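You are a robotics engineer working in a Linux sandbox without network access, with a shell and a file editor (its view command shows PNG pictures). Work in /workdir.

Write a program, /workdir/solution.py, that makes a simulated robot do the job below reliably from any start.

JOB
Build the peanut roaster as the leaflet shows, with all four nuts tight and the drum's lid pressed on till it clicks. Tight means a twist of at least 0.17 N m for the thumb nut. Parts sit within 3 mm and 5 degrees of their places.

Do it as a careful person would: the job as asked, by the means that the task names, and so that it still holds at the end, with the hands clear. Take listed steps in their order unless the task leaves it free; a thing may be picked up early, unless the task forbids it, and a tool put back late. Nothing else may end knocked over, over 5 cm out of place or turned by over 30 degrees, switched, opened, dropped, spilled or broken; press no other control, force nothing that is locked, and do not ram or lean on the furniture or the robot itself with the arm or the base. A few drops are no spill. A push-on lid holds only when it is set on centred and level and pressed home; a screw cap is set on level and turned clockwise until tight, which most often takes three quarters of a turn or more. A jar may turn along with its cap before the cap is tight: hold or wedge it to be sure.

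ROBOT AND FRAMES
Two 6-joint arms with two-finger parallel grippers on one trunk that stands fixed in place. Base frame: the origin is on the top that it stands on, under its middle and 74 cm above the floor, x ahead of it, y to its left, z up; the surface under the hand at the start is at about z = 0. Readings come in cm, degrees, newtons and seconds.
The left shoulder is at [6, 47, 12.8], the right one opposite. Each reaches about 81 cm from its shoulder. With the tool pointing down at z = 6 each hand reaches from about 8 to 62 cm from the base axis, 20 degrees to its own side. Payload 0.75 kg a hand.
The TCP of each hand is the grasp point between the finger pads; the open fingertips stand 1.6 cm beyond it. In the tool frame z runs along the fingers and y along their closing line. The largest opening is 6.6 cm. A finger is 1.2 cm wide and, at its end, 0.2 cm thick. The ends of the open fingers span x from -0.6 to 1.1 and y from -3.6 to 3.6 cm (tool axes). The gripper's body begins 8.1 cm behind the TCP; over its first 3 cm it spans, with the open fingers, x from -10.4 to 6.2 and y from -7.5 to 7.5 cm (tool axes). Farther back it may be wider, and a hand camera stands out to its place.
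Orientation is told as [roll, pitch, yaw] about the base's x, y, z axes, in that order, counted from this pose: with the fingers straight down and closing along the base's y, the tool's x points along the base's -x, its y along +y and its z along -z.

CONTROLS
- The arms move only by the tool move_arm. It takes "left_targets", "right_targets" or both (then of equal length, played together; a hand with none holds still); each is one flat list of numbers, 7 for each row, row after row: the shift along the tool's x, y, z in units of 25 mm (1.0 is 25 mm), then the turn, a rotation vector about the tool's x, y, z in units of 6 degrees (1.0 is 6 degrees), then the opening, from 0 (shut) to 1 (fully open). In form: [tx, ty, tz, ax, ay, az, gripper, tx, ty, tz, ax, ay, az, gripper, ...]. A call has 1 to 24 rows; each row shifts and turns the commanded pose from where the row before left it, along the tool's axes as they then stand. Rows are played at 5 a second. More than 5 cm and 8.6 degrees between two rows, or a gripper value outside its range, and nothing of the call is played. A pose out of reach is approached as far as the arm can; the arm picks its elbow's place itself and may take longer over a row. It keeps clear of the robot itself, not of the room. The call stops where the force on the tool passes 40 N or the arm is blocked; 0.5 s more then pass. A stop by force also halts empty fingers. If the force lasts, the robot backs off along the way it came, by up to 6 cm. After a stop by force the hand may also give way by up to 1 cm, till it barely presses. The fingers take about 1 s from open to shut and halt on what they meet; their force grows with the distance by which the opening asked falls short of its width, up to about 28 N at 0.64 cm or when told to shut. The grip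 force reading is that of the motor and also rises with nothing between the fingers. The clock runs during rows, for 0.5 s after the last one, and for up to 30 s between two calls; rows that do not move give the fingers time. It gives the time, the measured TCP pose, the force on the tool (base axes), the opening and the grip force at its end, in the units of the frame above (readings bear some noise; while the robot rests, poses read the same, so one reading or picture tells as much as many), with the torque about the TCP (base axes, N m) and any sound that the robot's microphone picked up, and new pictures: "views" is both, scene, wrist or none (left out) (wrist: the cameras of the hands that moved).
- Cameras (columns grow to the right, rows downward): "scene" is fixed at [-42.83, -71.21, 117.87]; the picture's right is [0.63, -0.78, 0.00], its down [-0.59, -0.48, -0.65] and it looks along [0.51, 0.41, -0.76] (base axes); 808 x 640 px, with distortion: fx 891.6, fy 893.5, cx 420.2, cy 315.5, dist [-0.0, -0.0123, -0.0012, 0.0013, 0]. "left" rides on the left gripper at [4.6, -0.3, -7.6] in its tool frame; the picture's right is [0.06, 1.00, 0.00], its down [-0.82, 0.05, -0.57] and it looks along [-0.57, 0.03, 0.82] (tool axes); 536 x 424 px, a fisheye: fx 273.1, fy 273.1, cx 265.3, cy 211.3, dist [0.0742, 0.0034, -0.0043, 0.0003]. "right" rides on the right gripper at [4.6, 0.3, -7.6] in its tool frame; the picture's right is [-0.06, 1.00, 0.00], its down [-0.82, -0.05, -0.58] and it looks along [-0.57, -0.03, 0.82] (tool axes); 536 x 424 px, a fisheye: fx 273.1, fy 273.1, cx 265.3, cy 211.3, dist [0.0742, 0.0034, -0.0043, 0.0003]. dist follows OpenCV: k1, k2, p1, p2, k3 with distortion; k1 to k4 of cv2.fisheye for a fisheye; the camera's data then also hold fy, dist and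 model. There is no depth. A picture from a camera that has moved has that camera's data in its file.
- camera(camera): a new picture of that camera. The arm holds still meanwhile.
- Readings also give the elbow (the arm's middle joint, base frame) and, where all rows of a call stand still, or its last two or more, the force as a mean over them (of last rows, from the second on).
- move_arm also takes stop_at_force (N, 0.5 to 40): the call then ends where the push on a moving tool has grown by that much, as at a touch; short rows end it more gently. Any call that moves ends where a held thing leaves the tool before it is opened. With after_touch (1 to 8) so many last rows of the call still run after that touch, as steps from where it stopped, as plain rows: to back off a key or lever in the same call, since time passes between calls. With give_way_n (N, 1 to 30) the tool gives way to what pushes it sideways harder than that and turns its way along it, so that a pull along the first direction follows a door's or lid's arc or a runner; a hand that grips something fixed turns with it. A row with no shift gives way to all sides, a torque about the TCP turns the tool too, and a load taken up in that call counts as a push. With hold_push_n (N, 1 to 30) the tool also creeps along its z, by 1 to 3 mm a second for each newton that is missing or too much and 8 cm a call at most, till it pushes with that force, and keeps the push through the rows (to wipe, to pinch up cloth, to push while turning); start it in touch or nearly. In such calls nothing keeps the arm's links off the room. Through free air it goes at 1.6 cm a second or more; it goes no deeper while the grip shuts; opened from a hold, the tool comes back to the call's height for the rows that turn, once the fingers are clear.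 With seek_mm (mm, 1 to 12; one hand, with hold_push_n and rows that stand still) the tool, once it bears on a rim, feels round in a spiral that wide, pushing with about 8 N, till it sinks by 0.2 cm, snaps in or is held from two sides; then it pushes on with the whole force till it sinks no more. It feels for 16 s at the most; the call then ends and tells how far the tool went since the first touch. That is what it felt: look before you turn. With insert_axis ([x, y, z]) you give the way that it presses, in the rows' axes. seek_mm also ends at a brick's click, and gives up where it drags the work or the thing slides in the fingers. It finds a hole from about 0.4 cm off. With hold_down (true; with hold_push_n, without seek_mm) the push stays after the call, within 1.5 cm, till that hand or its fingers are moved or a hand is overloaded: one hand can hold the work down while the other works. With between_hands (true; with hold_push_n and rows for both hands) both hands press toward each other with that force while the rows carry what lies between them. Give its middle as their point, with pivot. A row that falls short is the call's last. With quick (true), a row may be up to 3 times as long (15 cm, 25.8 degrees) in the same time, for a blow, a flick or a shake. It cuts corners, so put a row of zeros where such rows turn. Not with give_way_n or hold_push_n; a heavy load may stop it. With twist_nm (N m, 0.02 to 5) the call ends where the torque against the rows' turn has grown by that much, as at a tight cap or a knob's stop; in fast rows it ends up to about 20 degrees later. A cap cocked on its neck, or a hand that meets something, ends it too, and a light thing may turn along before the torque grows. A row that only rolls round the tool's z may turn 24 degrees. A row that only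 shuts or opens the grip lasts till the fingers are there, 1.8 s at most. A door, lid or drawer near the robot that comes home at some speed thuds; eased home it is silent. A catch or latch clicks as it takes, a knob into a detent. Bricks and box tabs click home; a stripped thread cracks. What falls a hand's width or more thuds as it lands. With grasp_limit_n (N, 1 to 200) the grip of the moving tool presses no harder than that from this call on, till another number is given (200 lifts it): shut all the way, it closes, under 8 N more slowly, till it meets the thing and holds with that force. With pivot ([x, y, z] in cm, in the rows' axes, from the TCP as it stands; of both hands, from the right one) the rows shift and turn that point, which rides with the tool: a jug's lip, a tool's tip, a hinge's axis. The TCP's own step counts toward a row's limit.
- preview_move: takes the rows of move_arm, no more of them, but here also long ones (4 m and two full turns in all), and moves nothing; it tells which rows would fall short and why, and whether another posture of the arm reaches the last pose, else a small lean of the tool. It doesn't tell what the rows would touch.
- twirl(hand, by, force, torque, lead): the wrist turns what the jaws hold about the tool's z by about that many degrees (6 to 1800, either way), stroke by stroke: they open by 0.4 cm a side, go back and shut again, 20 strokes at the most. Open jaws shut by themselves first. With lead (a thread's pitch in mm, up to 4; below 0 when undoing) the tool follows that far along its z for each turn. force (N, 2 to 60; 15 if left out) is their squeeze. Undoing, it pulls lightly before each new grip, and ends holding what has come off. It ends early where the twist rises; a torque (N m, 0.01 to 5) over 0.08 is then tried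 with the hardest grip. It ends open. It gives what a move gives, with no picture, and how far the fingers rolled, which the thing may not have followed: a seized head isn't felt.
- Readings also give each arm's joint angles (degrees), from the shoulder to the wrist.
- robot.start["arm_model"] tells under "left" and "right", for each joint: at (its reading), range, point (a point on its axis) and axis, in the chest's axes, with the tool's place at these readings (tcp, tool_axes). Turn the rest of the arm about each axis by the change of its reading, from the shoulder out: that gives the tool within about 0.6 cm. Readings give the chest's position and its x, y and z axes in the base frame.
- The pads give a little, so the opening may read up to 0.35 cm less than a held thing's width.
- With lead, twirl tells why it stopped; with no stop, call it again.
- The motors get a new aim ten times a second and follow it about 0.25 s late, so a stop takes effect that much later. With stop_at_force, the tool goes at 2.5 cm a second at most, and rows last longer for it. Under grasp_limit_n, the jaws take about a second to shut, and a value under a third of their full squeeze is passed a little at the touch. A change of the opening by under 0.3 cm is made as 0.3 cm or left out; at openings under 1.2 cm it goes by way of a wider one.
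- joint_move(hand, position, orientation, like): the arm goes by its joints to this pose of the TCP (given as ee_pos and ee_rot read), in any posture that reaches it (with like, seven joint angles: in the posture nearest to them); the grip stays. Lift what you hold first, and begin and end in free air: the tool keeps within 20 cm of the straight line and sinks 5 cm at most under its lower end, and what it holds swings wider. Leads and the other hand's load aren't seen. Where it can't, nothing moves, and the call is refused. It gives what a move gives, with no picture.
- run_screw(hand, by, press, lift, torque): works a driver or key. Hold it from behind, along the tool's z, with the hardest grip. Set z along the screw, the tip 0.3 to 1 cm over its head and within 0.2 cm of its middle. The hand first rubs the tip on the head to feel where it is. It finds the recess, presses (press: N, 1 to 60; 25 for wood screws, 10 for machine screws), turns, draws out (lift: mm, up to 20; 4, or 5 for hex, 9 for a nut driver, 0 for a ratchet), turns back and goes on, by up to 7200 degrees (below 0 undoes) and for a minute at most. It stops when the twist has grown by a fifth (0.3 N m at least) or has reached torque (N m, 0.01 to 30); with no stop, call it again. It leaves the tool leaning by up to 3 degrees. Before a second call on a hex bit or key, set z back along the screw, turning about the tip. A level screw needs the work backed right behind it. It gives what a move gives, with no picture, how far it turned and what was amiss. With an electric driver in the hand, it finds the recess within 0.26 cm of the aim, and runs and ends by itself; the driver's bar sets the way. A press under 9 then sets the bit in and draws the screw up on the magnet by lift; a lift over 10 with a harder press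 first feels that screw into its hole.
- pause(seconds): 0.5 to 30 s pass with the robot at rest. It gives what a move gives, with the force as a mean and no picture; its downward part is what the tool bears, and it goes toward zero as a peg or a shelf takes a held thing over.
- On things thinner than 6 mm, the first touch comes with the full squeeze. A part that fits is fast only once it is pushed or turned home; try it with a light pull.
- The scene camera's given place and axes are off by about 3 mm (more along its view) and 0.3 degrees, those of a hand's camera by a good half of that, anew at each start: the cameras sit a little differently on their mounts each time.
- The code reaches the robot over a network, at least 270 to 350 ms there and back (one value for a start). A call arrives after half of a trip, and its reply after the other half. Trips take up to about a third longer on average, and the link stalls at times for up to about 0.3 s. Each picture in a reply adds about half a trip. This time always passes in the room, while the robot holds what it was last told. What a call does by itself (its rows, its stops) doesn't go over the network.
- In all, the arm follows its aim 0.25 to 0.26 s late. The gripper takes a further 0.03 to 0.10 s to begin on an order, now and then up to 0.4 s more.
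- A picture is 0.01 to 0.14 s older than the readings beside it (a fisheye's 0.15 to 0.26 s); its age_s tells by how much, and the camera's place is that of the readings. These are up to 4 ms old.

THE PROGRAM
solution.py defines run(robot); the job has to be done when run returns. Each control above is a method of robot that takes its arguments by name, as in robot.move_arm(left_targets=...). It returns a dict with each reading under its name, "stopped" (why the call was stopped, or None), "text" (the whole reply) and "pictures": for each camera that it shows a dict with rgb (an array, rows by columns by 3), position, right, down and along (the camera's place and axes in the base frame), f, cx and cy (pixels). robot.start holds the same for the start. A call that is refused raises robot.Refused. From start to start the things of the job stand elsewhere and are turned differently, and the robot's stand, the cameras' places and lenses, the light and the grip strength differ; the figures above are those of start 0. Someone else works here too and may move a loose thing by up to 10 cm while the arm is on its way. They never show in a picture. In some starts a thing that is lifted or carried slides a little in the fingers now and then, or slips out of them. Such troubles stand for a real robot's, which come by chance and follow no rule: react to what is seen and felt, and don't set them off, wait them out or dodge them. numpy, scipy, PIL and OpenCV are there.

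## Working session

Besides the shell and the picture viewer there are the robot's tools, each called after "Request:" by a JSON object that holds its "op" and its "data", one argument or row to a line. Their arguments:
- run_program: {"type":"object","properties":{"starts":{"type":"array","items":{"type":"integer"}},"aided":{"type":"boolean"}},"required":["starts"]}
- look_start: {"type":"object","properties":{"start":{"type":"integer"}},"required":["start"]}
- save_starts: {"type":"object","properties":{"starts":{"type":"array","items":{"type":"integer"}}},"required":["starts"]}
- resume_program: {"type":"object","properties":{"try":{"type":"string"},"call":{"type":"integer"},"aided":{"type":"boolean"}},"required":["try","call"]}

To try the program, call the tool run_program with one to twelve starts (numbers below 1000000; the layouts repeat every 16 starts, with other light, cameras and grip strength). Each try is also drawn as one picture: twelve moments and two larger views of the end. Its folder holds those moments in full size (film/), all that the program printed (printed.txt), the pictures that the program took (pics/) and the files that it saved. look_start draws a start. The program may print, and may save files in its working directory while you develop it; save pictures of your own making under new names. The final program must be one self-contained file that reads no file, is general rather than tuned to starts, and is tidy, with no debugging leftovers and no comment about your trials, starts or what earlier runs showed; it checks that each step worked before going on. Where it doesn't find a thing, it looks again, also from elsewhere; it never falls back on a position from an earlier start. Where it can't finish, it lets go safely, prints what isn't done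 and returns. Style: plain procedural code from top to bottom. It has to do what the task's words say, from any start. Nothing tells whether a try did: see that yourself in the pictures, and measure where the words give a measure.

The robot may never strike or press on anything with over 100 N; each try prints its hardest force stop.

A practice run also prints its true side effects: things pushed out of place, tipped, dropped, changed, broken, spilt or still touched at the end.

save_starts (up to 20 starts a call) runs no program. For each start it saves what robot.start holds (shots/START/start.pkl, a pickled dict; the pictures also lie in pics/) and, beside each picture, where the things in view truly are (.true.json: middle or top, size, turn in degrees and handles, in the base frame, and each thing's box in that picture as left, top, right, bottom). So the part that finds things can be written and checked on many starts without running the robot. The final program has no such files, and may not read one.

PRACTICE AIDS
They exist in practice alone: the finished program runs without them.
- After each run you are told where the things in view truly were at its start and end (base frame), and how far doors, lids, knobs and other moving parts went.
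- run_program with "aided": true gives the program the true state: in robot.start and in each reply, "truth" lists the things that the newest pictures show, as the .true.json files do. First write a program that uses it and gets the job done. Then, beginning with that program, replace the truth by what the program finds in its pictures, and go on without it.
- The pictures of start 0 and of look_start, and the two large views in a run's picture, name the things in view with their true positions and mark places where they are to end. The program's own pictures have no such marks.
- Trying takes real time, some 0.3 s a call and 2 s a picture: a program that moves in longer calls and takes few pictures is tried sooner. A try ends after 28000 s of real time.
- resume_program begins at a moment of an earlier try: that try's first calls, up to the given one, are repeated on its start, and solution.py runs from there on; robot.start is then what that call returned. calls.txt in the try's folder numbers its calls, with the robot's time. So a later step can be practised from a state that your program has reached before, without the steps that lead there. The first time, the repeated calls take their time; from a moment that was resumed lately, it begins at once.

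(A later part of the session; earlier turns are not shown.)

```bash
cd /workdir && ls && wc -l src/*.py dev/*.py
```

```text
cache
dev
pics
runs
shots
solution.py
src
start0
viz
   234 src/a_geom.py
   110 src/b_models.py
    80 src/c_kin.py
   172 src/d_see.py
   172 src/e_move.py
    87 src/f_survey.py
   248 src/g_find.py
   344 src/h_plan.py
   296 src/i_act.py
    19 dev/cache.py
    47 dev/design.py
    17 dev/det.py
    25 dev/e1.py
    49 dev/e2.py
    44 dev/e3.py
    33 dev/e4.py
    14 dev/e5.py
    74 dev/explib.py
    16 dev/k1.py
    22 dev/k2.py
    17 dev/k3.py
    35 dev/k4.py
    18 dev/k5.py
    21 dev/k6.py
    75 dev/load.py
    35 dev/logwrap.py
    20 dev/m_base.py
     9 dev/m_common.py
    36 dev/m_finger.py
    51 dev/m_parts.py
   107 dev/meas.py
    29 dev/off.py
    22 dev/plan.py
    22 dev/util.py
    63 dev/x1.py
    60 dev/xlib.py
  2723 total
```

```bash
cd /workdir && cat src/a_geom.py src/b_models.py src/c_kin.py
```

```text
import cv2
import numpy as np
from scipy.optimize import least_squares
from scipy.spatial import ConvexHull
from scipy.spatial.transform import Rotation

# ---------------------------------------------------------------- poses
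# Lengths are in cm, angles in degrees, poses are 4 x 4 matrices.

UP = np.array([0.0, 0.0, 1.0])
inv = np.linalg.inv
norm = np.linalg.norm


def pose(place=(0, 0, 0), turn=None):
    result = np.eye(4)
    result[:3, 3] = place
    if turn is not None:
        result[:3, :3] = turn
    return result


def shift(x=0.0, y=0.0, z=0.0):
    return pose((x, y, z))


def spin(x=0.0, y=0.0, z=0.0):
    """The turn by a rotation vector."""
    return pose(turn=cv2.Rodrigues(np.radians([x, y, z]))[0])


def step_pose(step):
    """The pose for six numbers: a shift and a rotation vector."""
    return pose(step[:3], cv2.Rodrigues(np.radians(step[3:6]))[0])


def pose_step(frame):
    return np.r_[frame[:3, 3], Rotation.from_matrix(frame[:3, :3]).as_rotvec(degrees=True)]


def apply(frame, points):
    return np.asarray(points, float) @ frame[:3, :3].T + frame[:3, 3]


def unit(vectors):
    return vectors / np.maximum(norm(vectors, axis=-1, keepdims=True), 1e-9)


def heading(vector):
    return np.degrees(np.arctan2(vector[1], vector[0]))


def angle_between(a, b):
    return np.degrees(np.arccos(np.clip(unit(a) @ unit(b), -1, 1)))


def wrap(angle, period=360.0):
    return (angle + period / 2) % period - period / 2


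# ---------------------------------------------------------------- shapes
# A shape is a union of convex solids, with sample points along its edges.


def box(x0, x1, y0, y1, z0, z1):
    return np.array([[x, y, z] for x in (x0, x1) for y in (y0, y1) for z in (z0, z1)], float)


def circle(radius, at, axis=2, centre=(0, 0), sides=32):
    angles = np.arange(sides) * 2 * np.pi / sides
    flat = np.c_[centre[0] + radius * np.cos(angles), centre[1] + radius * np.sin(angles)]
    return np.insert(flat, axis, at, axis=1)


def lathe(profile, axis=2, centre=(0, 0), sides=32):
    """A round solid from (radius, place along the axis) pairs."""
    return np.vstack([circle(radius, at, axis, centre, sides) for radius, at in profile])


def extrude(outline, lo, hi, axis):
    flat = np.array(outline, float)
    return np.vstack([np.insert(flat, axis, at, axis=1) for at in (lo, hi)])


def rounded_slab(x, y, height, radius):
    """A slab of half sizes x and y whose level edges are rounded."""
    layers = []
    for angle in np.radians(np.arange(0, 91, 15)):
        inset, rise = radius * (1 - np.cos(angle)), radius * (1 - np.sin(angle))
        layers.append(box(inset - x, x - inset, inset - y, y - inset, rise, height - rise))
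    return np.vstack(layers)


def mirrored(solids, axes):
    for axis in axes:
        solids = solids + [solid * np.where(np.arange(3) == axis, -1, 1) for solid in solids]
    return solids


def depth_outside(shape, points):
    """How far each point lies outside the shape (below 0: inside)."""
    beyond = points @ shape["planes"][:, :3].T + shape["planes"][:, 3]
    return np.maximum.reduceat(beyond, shape["firsts"], axis=1).min(axis=1)


def extent_of(corners):
    lo, hi = corners.min(axis=0), corners.max(axis=0)
    return {"corners": corners, "middle": (lo + hi) / 2, "radius": norm(corners - (lo + hi) / 2, axis=1).max(),
            "bounds": box(*np.c_[lo, hi].ravel())}


def make_shape(solids, marks=(), spacing=0.25):
    """marks are closed outlines drawn on a face, such as the rims of holes: (points, normal)."""
    planes, firsts, edges, offset = [], [], [], 0
    for points in solids:
        hull = ConvexHull(points)
        firsts.append(sum(map(len, planes)))
        planes.append(np.unique(np.round(hull.equations, 5) + 0.0, axis=0))
        for face, others in enumerate(hull.neighbors):
            for other in others[others > face]:
                one, two = hull.equations[face, :3], hull.equations[other, :3]
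                if one @ two < 0.9995:
                    a, b = np.intersect1d(hull.simplices[face], hull.simplices[other])
                    edges.append((a + offset, b + offset, one, two, one @ two > 0.955))
        offset += len(points)
    for points, normal in marks:
        count = len(points)
        edges += [(offset + i, offset + (i + 1) % count, normal, normal, False) for i in range(count)]
        offset += count
    corners = np.vstack(list(solids) + [points for points, _ in marks])
    rows = []
    for a, b, one, two, smooth in edges:
        length = norm(corners[b] - corners[a])
        count = max(1, int(round(length / spacing)))
        rows += [(a, b, (i + 0.5) / count, *one, *two, smooth, length / count) for i in range(count)]
    rows = np.array(rows, float)
    a, b = corners[rows[:, 0].astype(int)], corners[rows[:, 1].astype(int)]
    points, one, two = a + rows[:, 2:3] * (b - a), rows[:, 3:6], rows[:, 6:9]
    shape = dict(extent_of(np.vstack(solids)), planes=np.vstack(planes), firsts=np.array(firsts),
                 splits=np.cumsum([len(solid) for solid in solids])[:-1])
    out, flush = np.zeros(len(points), bool), np.zeros(len(points), bool)
    for face, other in ((one, two), (two, one)):
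        onward = unit(other - face * np.sum(face * other, axis=1, keepdims=True))
        bare = depth_outside(shape, points - 0.02 * onward + 0.005 * face) > 0
        under, over = (depth_outside(shape, points + 0.02 * onward + rise * face) < 0 for rise in (-0.002, 0.005))
        out |= bare
        flush |= bare & under & ~over & (norm(face - other, axis=1) > 0.31)
    keep = out & ~flush
    shape.update(points=points[keep], along=unit(b - a)[keep], one=one[keep], two=two[keep],
                 smooth=rows[keep, 9] > 0, length=rows[keep, 10])
    skin = np.vstack([shape["corners"], shape["points"]])
    shape["skin"] = skin[np.unique(np.round(skin / 0.4), axis=0, return_index=True)[1]]
    return shape


def joined(members):
    """One shape made of (shape, pose) pairs."""
    whole = extent_of(np.vstack([apply(frame, shape["corners"]) for shape, frame in members]))
    for key in ("points", "skin"):
        whole[key] = np.vstack([apply(frame, shape[key]) for shape, frame in members])
    for key in ("along", "one", "two"):
        whole[key] = np.vstack([shape[key] @ frame[:3, :3].T for shape, frame in members])
    for key in ("smooth", "length"):
        whole[key] = np.concatenate([shape[key] for shape, _ in members])
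    starts = np.cumsum([0] + [len(shape["planes"]) for shape, _ in members])
    whole["firsts"] = np.concatenate([shape["firsts"] + start for (shape, _), start in zip(members, starts)])
    whole["planes"] = np.vstack([shape["planes"] @ inv(frame) for shape, frame in members])
    return whole


def with_edges(shape, keep):
    """The shape with only some of its edge samples."""
    return dict(shape, **{key: shape[key][keep] for key in ("points", "along", "one", "two", "smooth", "length")})


def hidden_by(shape, points, eye, margin):
    """Which points the shape, grown by margin, hides from the eye (all in the shape's frame)."""
    planes = shape["planes"].astype(np.float32)
    start = points.astype(np.float32) @ planes[:, :3].T + (planes[:, 3] - np.float32(margin))
    end = (planes[:, :3] @ eye + planes[:, 3] - margin).astype(np.float32)
    cross = start / np.where(np.abs(start - end) < 1e-6, np.float32(1e-6), start - end)
    enter = np.where(start > 0, np.where(end > 0, np.float32(2), cross), np.float32(0))
    leave = np.where((end > 0) & (start <= 0), cross, np.float32(1))
    firsts = shape["firsts"]
    return (np.maximum.reduceat(enter, firsts, axis=1) < np.minimum.reduceat(leave, firsts, axis=1)).any(axis=1)


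def body(shape, frame):
    """A shape at a pose, with the box round it."""
    corners = apply(frame, shape["bounds"])
    return shape, frame, corners.min(axis=0), corners.max(axis=0)


def clearance(bodies, others, enough):
    """About the least distance between two sets of bodies, up to enough; below 0 where they overlap."""
    least, lows, highs = enough, np.array([two[2] for two in others]), np.array([two[3] for two in others])
    for one in bodies:
        for number in np.nonzero(np.all((one[2] < highs + enough) & (lows < one[3] + enough), axis=1))[0]:
            for probe, solid in ((one, others[number]), (others[number], one)):
                points = apply(inv(solid[1]) @ probe[1], probe[0]["skin"])
                points = points[np.all((points > solid[0]["bounds"][0] - least) & (points < solid[0]["bounds"][-1] + least), axis=1)]
                if len(points):
                    least = min(least, depth_outside(solid[0], points).min())
            if least < 0:
                return least
    return least


def project(lens, points):
    """Pixels of points given in the camera's frame."""
    x, y, z = points[..., 0], points[..., 1], points[..., 2]
    k = lens["dist"]
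    if lens["model"] == "fisheye":
        radius = np.maximum(np.hypot(x, y), 1e-9)
        theta = np.arctan2(radius, z)
        t2 = np.minimum(theta * theta, 2.0)
        scale = theta * (1 + t2 * (k[0] + t2 * (k[1] + t2 * (k[2] + t2 * k[3])))) / radius
        u, v = x * scale, y * scale
    else:
        z = np.maximum(z, 1e-3)
        x, y = x / z, y / z
        r2 = np.minimum(x * x + y * y, 1.0)
        scale = 1 + r2 * (k[0] + r2 * (k[1] + r2 * k[4]))
        u = x * scale + 2 * k[2] * x * y + k[3] * (r2 + 2 * x * x)
        v = y * scale + k[2] * (r2 + 2 * y * y) + 2 * k[3] * x * y
    return np.stack([lens["f"] * u + lens["cx"], lens["fy"] * v + lens["cy"]], axis=-1)


def rays_of(lens, pixels):
    """Unit rays, in the camera's frame, through pixels."""
    matrix = np.array([[lens["f"], 0, lens["cx"]], [0, lens["fy"], lens["cy"]], [0, 0, 1]])
    undistort = cv2.fisheye.undistortPoints if lens["model"] == "fisheye" else cv2.undistortPoints
    flat = undistort(np.array(pixels, float).reshape(-1, 1, 2), matrix, np.array(lens["dist"], float)).reshape(-1, 2)
    return unit(np.c_[flat, np.ones(len(flat))])


# ---------------------------------------------------------------- the parts
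# Each part's frame has its origin under the middle, x along its length and z up.
# The drum's origin is on its axis, with the crank toward +x and the neck up.

POST_X, POST_Y = 8.8, 5.8
RACK_SLOTS = (("long", 6, 12.1), ("long", 6, 8.3), ("short", 7, 4.5), ("short", 7, 0.7))


def base_shape():
    x, y = POST_X, POST_Y
    post = [box(x - 0.88, x + 0.88, y + 0.2, y + 0.88, 1, 6.2), box(x + 0.2, x + 0.88, y - 0.88, y + 0.88, 1, 6.2),
            box(x - 0.88, x - 0.2, y - 0.88, y - 0.2, 1, 6.2), box(x - 0.4, x + 0.88, y - 0.4, y + 0.88, 1, 6.2),
            lathe([(0.3, 6.2), (0.3, 8.0), (0.2, 8.2)], centre=(x, y), sides=24)]
    ribs = mirrored([box(-4.47, 4.47, 4.52, 4.82, 1, 1.3)], [1]) + mirrored([box(7.37, 7.67, -2.47, 2.47, 1, 1.3)], [0])
    return make_shape([rounded_slab(10.5, 7.5, 1.0, 0.35)] + mirrored(post, [0, 1]) + ribs)


def pan_shape():
    cuts = [-7.25] + [x + side * 0.48 for x in (-4.8, -1.6, 1.6, 4.8) for side in (-1, 1)] + [7.25]
    wall = [box(-7.25, 7.25, 4.11, 4.4, 0.38, 1.38)]
    wall += [box(a, b, 4.11, 4.4, 1.38, 2) for a, b in zip(cuts[::2], cuts[1::2])]
    end = box(6.96, 7.25, -4.11, 4.11, 0.38, 2)
    return make_shape([box(-7.25, 7.25, -4.4, 4.4, 0, 0.38)] + mirrored(wall, [1]) + mirrored([end], [0]))


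def bar_shape():
    return make_shape([box(-5, 5, -0.4, 0.4, 0.42, 2), box(-3.9, 3.9, -0.4, 0.4, 0, 0.42)], spacing=0.2)


def panel_shape(half, holes):
    rims = [(circle(0.28, side * 0.15, 1, (2.0 * i - holes + 1, 2.37), 12), np.array([0.0, side, 0.0]))
            for side in (-1, 1) for i in range(holes)]
    return make_shape([box(-half, half, -0.15, 0.15, 0, 5.1)], rims, 0.2)


def bridge_shape():
    prong = extrude([(1.16, 3.77), (2.07, 3.77), (2.07, 6), (1.16, 6)], -0.68, 0.68, 1)
    rims = [(circle(0.355, z, 2, (x, 0), 16), UP * way) for x in (-POST_Y, POST_Y) for z, way in ((0, -1), (0.75, 1))]
    solids = [box(-6.8, 6.8, -1, 1, 0, 0.75), box(-2.07, 2.07, -0.68, 0.68, 0.75, 3.77)] + mirrored([prong], [0])
    return make_shape(solids, rims, 0.2)


def bearing_shape():
    def prong(width, lo, hi):
        return extrude([(0.555, 0), (width, 0), (width, 2.8), (0.905, 2.8), (0.555, 1.97)], lo, hi, 1)

    prongs = mirrored([prong(1.1, -0.78, 0.78)] + mirrored([prong(1.6, 0.78, 1.1)], [1]), [0])
    return make_shape([box(-0.555, 0.555, -1.1, 1.1, 0, 0.78)] + prongs, spacing=0.12)


def nut_shape():
    rims = [(circle(0.35, 1.5, sides=20), UP), (circle(0.35, 0, sides=20), -UP)]
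    return make_shape([lathe([(1.2, 0.45), (1.2, 1.5)], sides=48), lathe([(0.7, 0), (0.7, 0.45)])], rims, 0.12)


def lid_shape():
    knob = lathe([(0.7, 1.07), (0.7, 2.4), (0.55, 2.6)], sides=24)
    return make_shape([lathe([(2.31, 0), (2.31, 1.07)], sides=64), knob], spacing=0.15)


def drum_shape():
    ends = mirrored([lathe([(4.3, 6.13), (4.3, 6.47)], 0, sides=48), lathe([(0.91, 6.47), (0.91, 7.38)], 0, sides=24)], [0])
    handle = lathe([(0.83, 11.6), (0.83, 16.2), (0.58, 16.63), (0.23, 16.8)], 0, (0, -5.41), 24)
    solids = [lathe([(4.21, -6.13), (4.21, 6.13)], 0, sides=48), lathe([(0.4, -10.6), (0.4, 11.05)], 0, sides=24),
              lathe([(2.03, 3), (2.03, 5.9)], sides=48), box(11.05, 11.6, -0.77, 0.77, -6.3, 0.67), handle]
    return make_shape(solids + ends, [(circle(1.81, 5.9, sides=48), UP)])


def cradle_board_shape():
    pegs = [lathe([(0.28, 1), (0.28, 1.9)], centre=(-11.1, 12.15 - 5.62 * i), sides=8) for i in range(4)]
    forks = [box(x0, x1, y - 0.5, y + 0.5, 1, top) for y in (-5.5, 11.45)
             for x0, x1, top in ((9.0, 9.9, 8.6), (9.9, 11.1, 7.4), (11.1, 12.0, 8.6))]
    return make_shape([box(-15, 15, -15, 15, 0, 1)] + pegs + forks, spacing=0.4)


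def rack_board_shape():
    jaws = [(x, 11.2 - 3.8 * i, 0.45, 1.6) for x in (-12.1, -6.5) for i in range(4)]
    jaws += [(x + end * {"long": 6.1, "short": 3.3}[kind], y, 0.2, 2.2) for kind, x, y in RACK_SLOTS for end in (-1, 1)]
    blocks = [box(x - 0.5, x + 0.5, y + side * gap, y + side * (gap + 0.5), 1, top) for x, y, gap, top in jaws for side in (-1, 1)]
    return make_shape([box(-15, 15, -13.45, 13.45, 0, 1)] + blocks, spacing=0.4)


SHAPES = {"base": base_shape(), "pan": pan_shape(), "bar": bar_shape(), "long": panel_shape(8.35, 7),
          "short": panel_shape(5.35, 4), "bridge": bridge_shape(), "bearing": bearing_shape(),
          "nut": nut_shape(), "lid": lid_shape(), "drum": drum_shape(),
          "cradle": cradle_board_shape(), "rack": rack_board_shape(),
          "leaflet": make_shape([extrude([(0, 0.1), (14.2, 26.2), (14.4, 26.1), (0.2, 0)], -21, 21, 1)], spacing=1)}


# ---------------------------------------------------------------- the gripper and the room

FINGER = [np.array([[x, y, 1.5 - back] for back in (0, 5.6) for x in (0.89 + 0.186 * back, -0.11 - 0.369 * back)
                    for y in (0.104 * back - 0.02, 0.14 + 0.464 * back)]),
          extrude([(-2.2, -4.1), (1.9, -4.1), (2.6, -6), (-2.45, -5.9), (-2.3, -8.1), (2.3, -8.1)], 0.4, 2.9, 1),
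          lathe([(0.85, 0.4), (0.85, 2.6)], 1, (2.25, -5.5), 8)]
FINGERS = {side: make_shape([solid * [1, side, 1] for solid in FINGER]) for side in (-1, 1)}
OPEN_BLADES = make_shape(mirrored([FINGER[0] + [0, 3.3, 0]], [1]), spacing=0.12)
OPEN_TIPS = with_edges(OPEN_BLADES, OPEN_BLADES["points"][:, 2] > -3)
PALM = make_shape([box(-2.6, 2.6, -7.5, 7.5, -11.2, -8.1), box(-10.4, -2.6, -2.4, 2.4, -13.5, -8.1),
                   box(2.6, 6.2, -1.6, 1.6, -10.5, -6.8), box(-3.2, 3.2, -3.5, 3.5, -23, -11.2)], spacing=1)
UPPER_LINK = make_shape([box(-8, -3.5, -3.2, 3.2, 10, 32), box(-3.5, 2.5, -4.5, 4.5, 27, 33)], spacing=2)
FORE_LINK = make_shape([box(-2.5, 2.5, -4, 4, 0, 30)], spacing=2)
ARM_FOOT = make_shape([lathe([(10.8, 0), (10.8, 1.2)], sides=12), lathe([(7.6, 1.2), (7.6, 8)], sides=12),
                       lathe([(6, 8), (6, 16)], sides=12)], spacing=1)
TABLE = make_shape([box(-30, 90, -90, 90, -20, 0)], spacing=200)
WALL = make_shape([box(-30, 90, 0, 20, 0, 90)], spacing=200)
BACK_WALL = make_shape([box(73, 90, -90, 90, 0, 90)], spacing=200)
POLE = make_shape([lathe([(6, 0), (6, 70)], sides=8)], spacing=2)


# ---------------------------------------------------------------- the arms
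# Joint angles are: waist, shoulder, elbow, forearm roll, wrist pitch, wrist roll, with the signs of the right arm.

HANDS = ("left", "right")
SHOULDERS = {"left": np.array([6.0, 47.0, 12.8]), "right": np.array([6.0, -47.0, 12.8])}
UPPER_ARM, FOREARM, HAND, ELBOW_SET = 30.585, 30.0, 19.97, 11.23
JOINT_LOW = np.array([-170.0, -70.0, 26.0, -170.0, 12.0, -170.0])
JOINT_HIGH = np.array([170.0, 67.0, 160.0, 170.0, 122.0, 170.0])
DOWN = np.diag([-1.0, 1.0, -1.0])


def joint_frames(hand, q):
    """The frame after each joint, and last that of the tool."""
    frames = [pose(SHOULDERS[hand]) @ spin(z=q[0])]
    for link in (spin(y=q[1] + ELBOW_SET), shift(z=UPPER_ARM) @ spin(y=q[2] - ELBOW_SET), spin(z=q[3]),
                 shift(z=FOREARM) @ spin(y=q[4]), spin(z=q[5]), shift(z=HAND)):
        frames.append(frames[-1] @ link)
    return frames


def tool_at(hand, q):
    return joint_frames(hand, q)[-1]


def joints_for(hand, tools):
    """The joint angles for one tool pose or many; the elbow reads straight where a pose is out of reach."""
    wrist = tools[..., :3, 3] - HAND * tools[..., :3, 2] - SHOULDERS[hand]
    x, y, z = wrist[..., 0], wrist[..., 1], wrist[..., 2]
    waist = np.arctan2(y, x)
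    bend = np.arccos(np.clip((x * x + y * y + z * z - UPPER_ARM ** 2 - FOREARM ** 2) / (2 * UPPER_ARM * FOREARM), -1, 1))
    lean = np.arctan2(np.hypot(x, y), z) - np.arctan2(FOREARM * np.sin(bend), UPPER_ARM + FOREARM * np.cos(bend))
    forearm = Rotation.from_euler("ZY", np.stack([waist, lean + bend], axis=-1)).as_matrix()
    rest = np.swapaxes(forearm, -1, -2) @ tools[..., :3, :3]
    angles = [waist, lean, bend, np.arctan2(rest[..., 1, 2], rest[..., 0, 2]),
              np.arccos(np.clip(rest[..., 2, 2], -1, 1)), np.arctan2(rest[..., 2, 1], -rest[..., 2, 0])]
    return np.degrees(np.stack(angles, axis=-1)) + [0, -ELBOW_SET, ELBOW_SET, 0, 0, 0]


def within_reach(q):
    return np.all((q > JOINT_LOW) & (q < JOINT_HIGH), axis=-1)


def read_tool(reply, hand):
    return pose(reply[hand + "_ee_pos"], Rotation.from_euler("xyz", reply[hand + "_ee_rot"], degrees=True).as_matrix() @ DOWN)


def camera_pose(picture):
    u, _, vt = np.linalg.svd(np.c_[picture["right"], picture["down"], picture["along"]])
    return pose(picture["position"], u @ vt)


def arm_errors(hand, numbers):
    """An arm's errors from 18 numbers: those of its six readings, of its footing and of its gripper's seat."""
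    return {"numbers": numbers, "readings": numbers[:6], "gripper": step_pose(numbers[12:]),
            "footing": shift(*SHOULDERS[hand]) @ step_pose(numbers[6:12]) @ shift(*-SHOULDERS[hand])}


def true_tool(errors, hand, q):
    """Where the tool truly is at the joint readings q."""
    return errors["footing"] @ tool_at(hand, q + errors["readings"]) @ errors["gripper"]


def readings_for(errors, hand, tools):
    """The joint readings at which the tool truly has these poses."""
    return joints_for(hand, inv(errors["footing"]) @ tools @ inv(errors["gripper"])) - errors["readings"]


def finger_frames(tool, opening):
    return [(FINGERS[side], tool @ shift(y=side * opening / 2)) for side in (-1, 1)]


def hand_bodies(tool, opening):
    return [body(*finger) for finger in finger_frames(tool, opening)] + [body(PALM, tool)]


def link_bodies(hand, q):
    frames = joint_frames(hand, q)
    return [body(UPPER_LINK, frames[1]), body(FORE_LINK, frames[3])]
```

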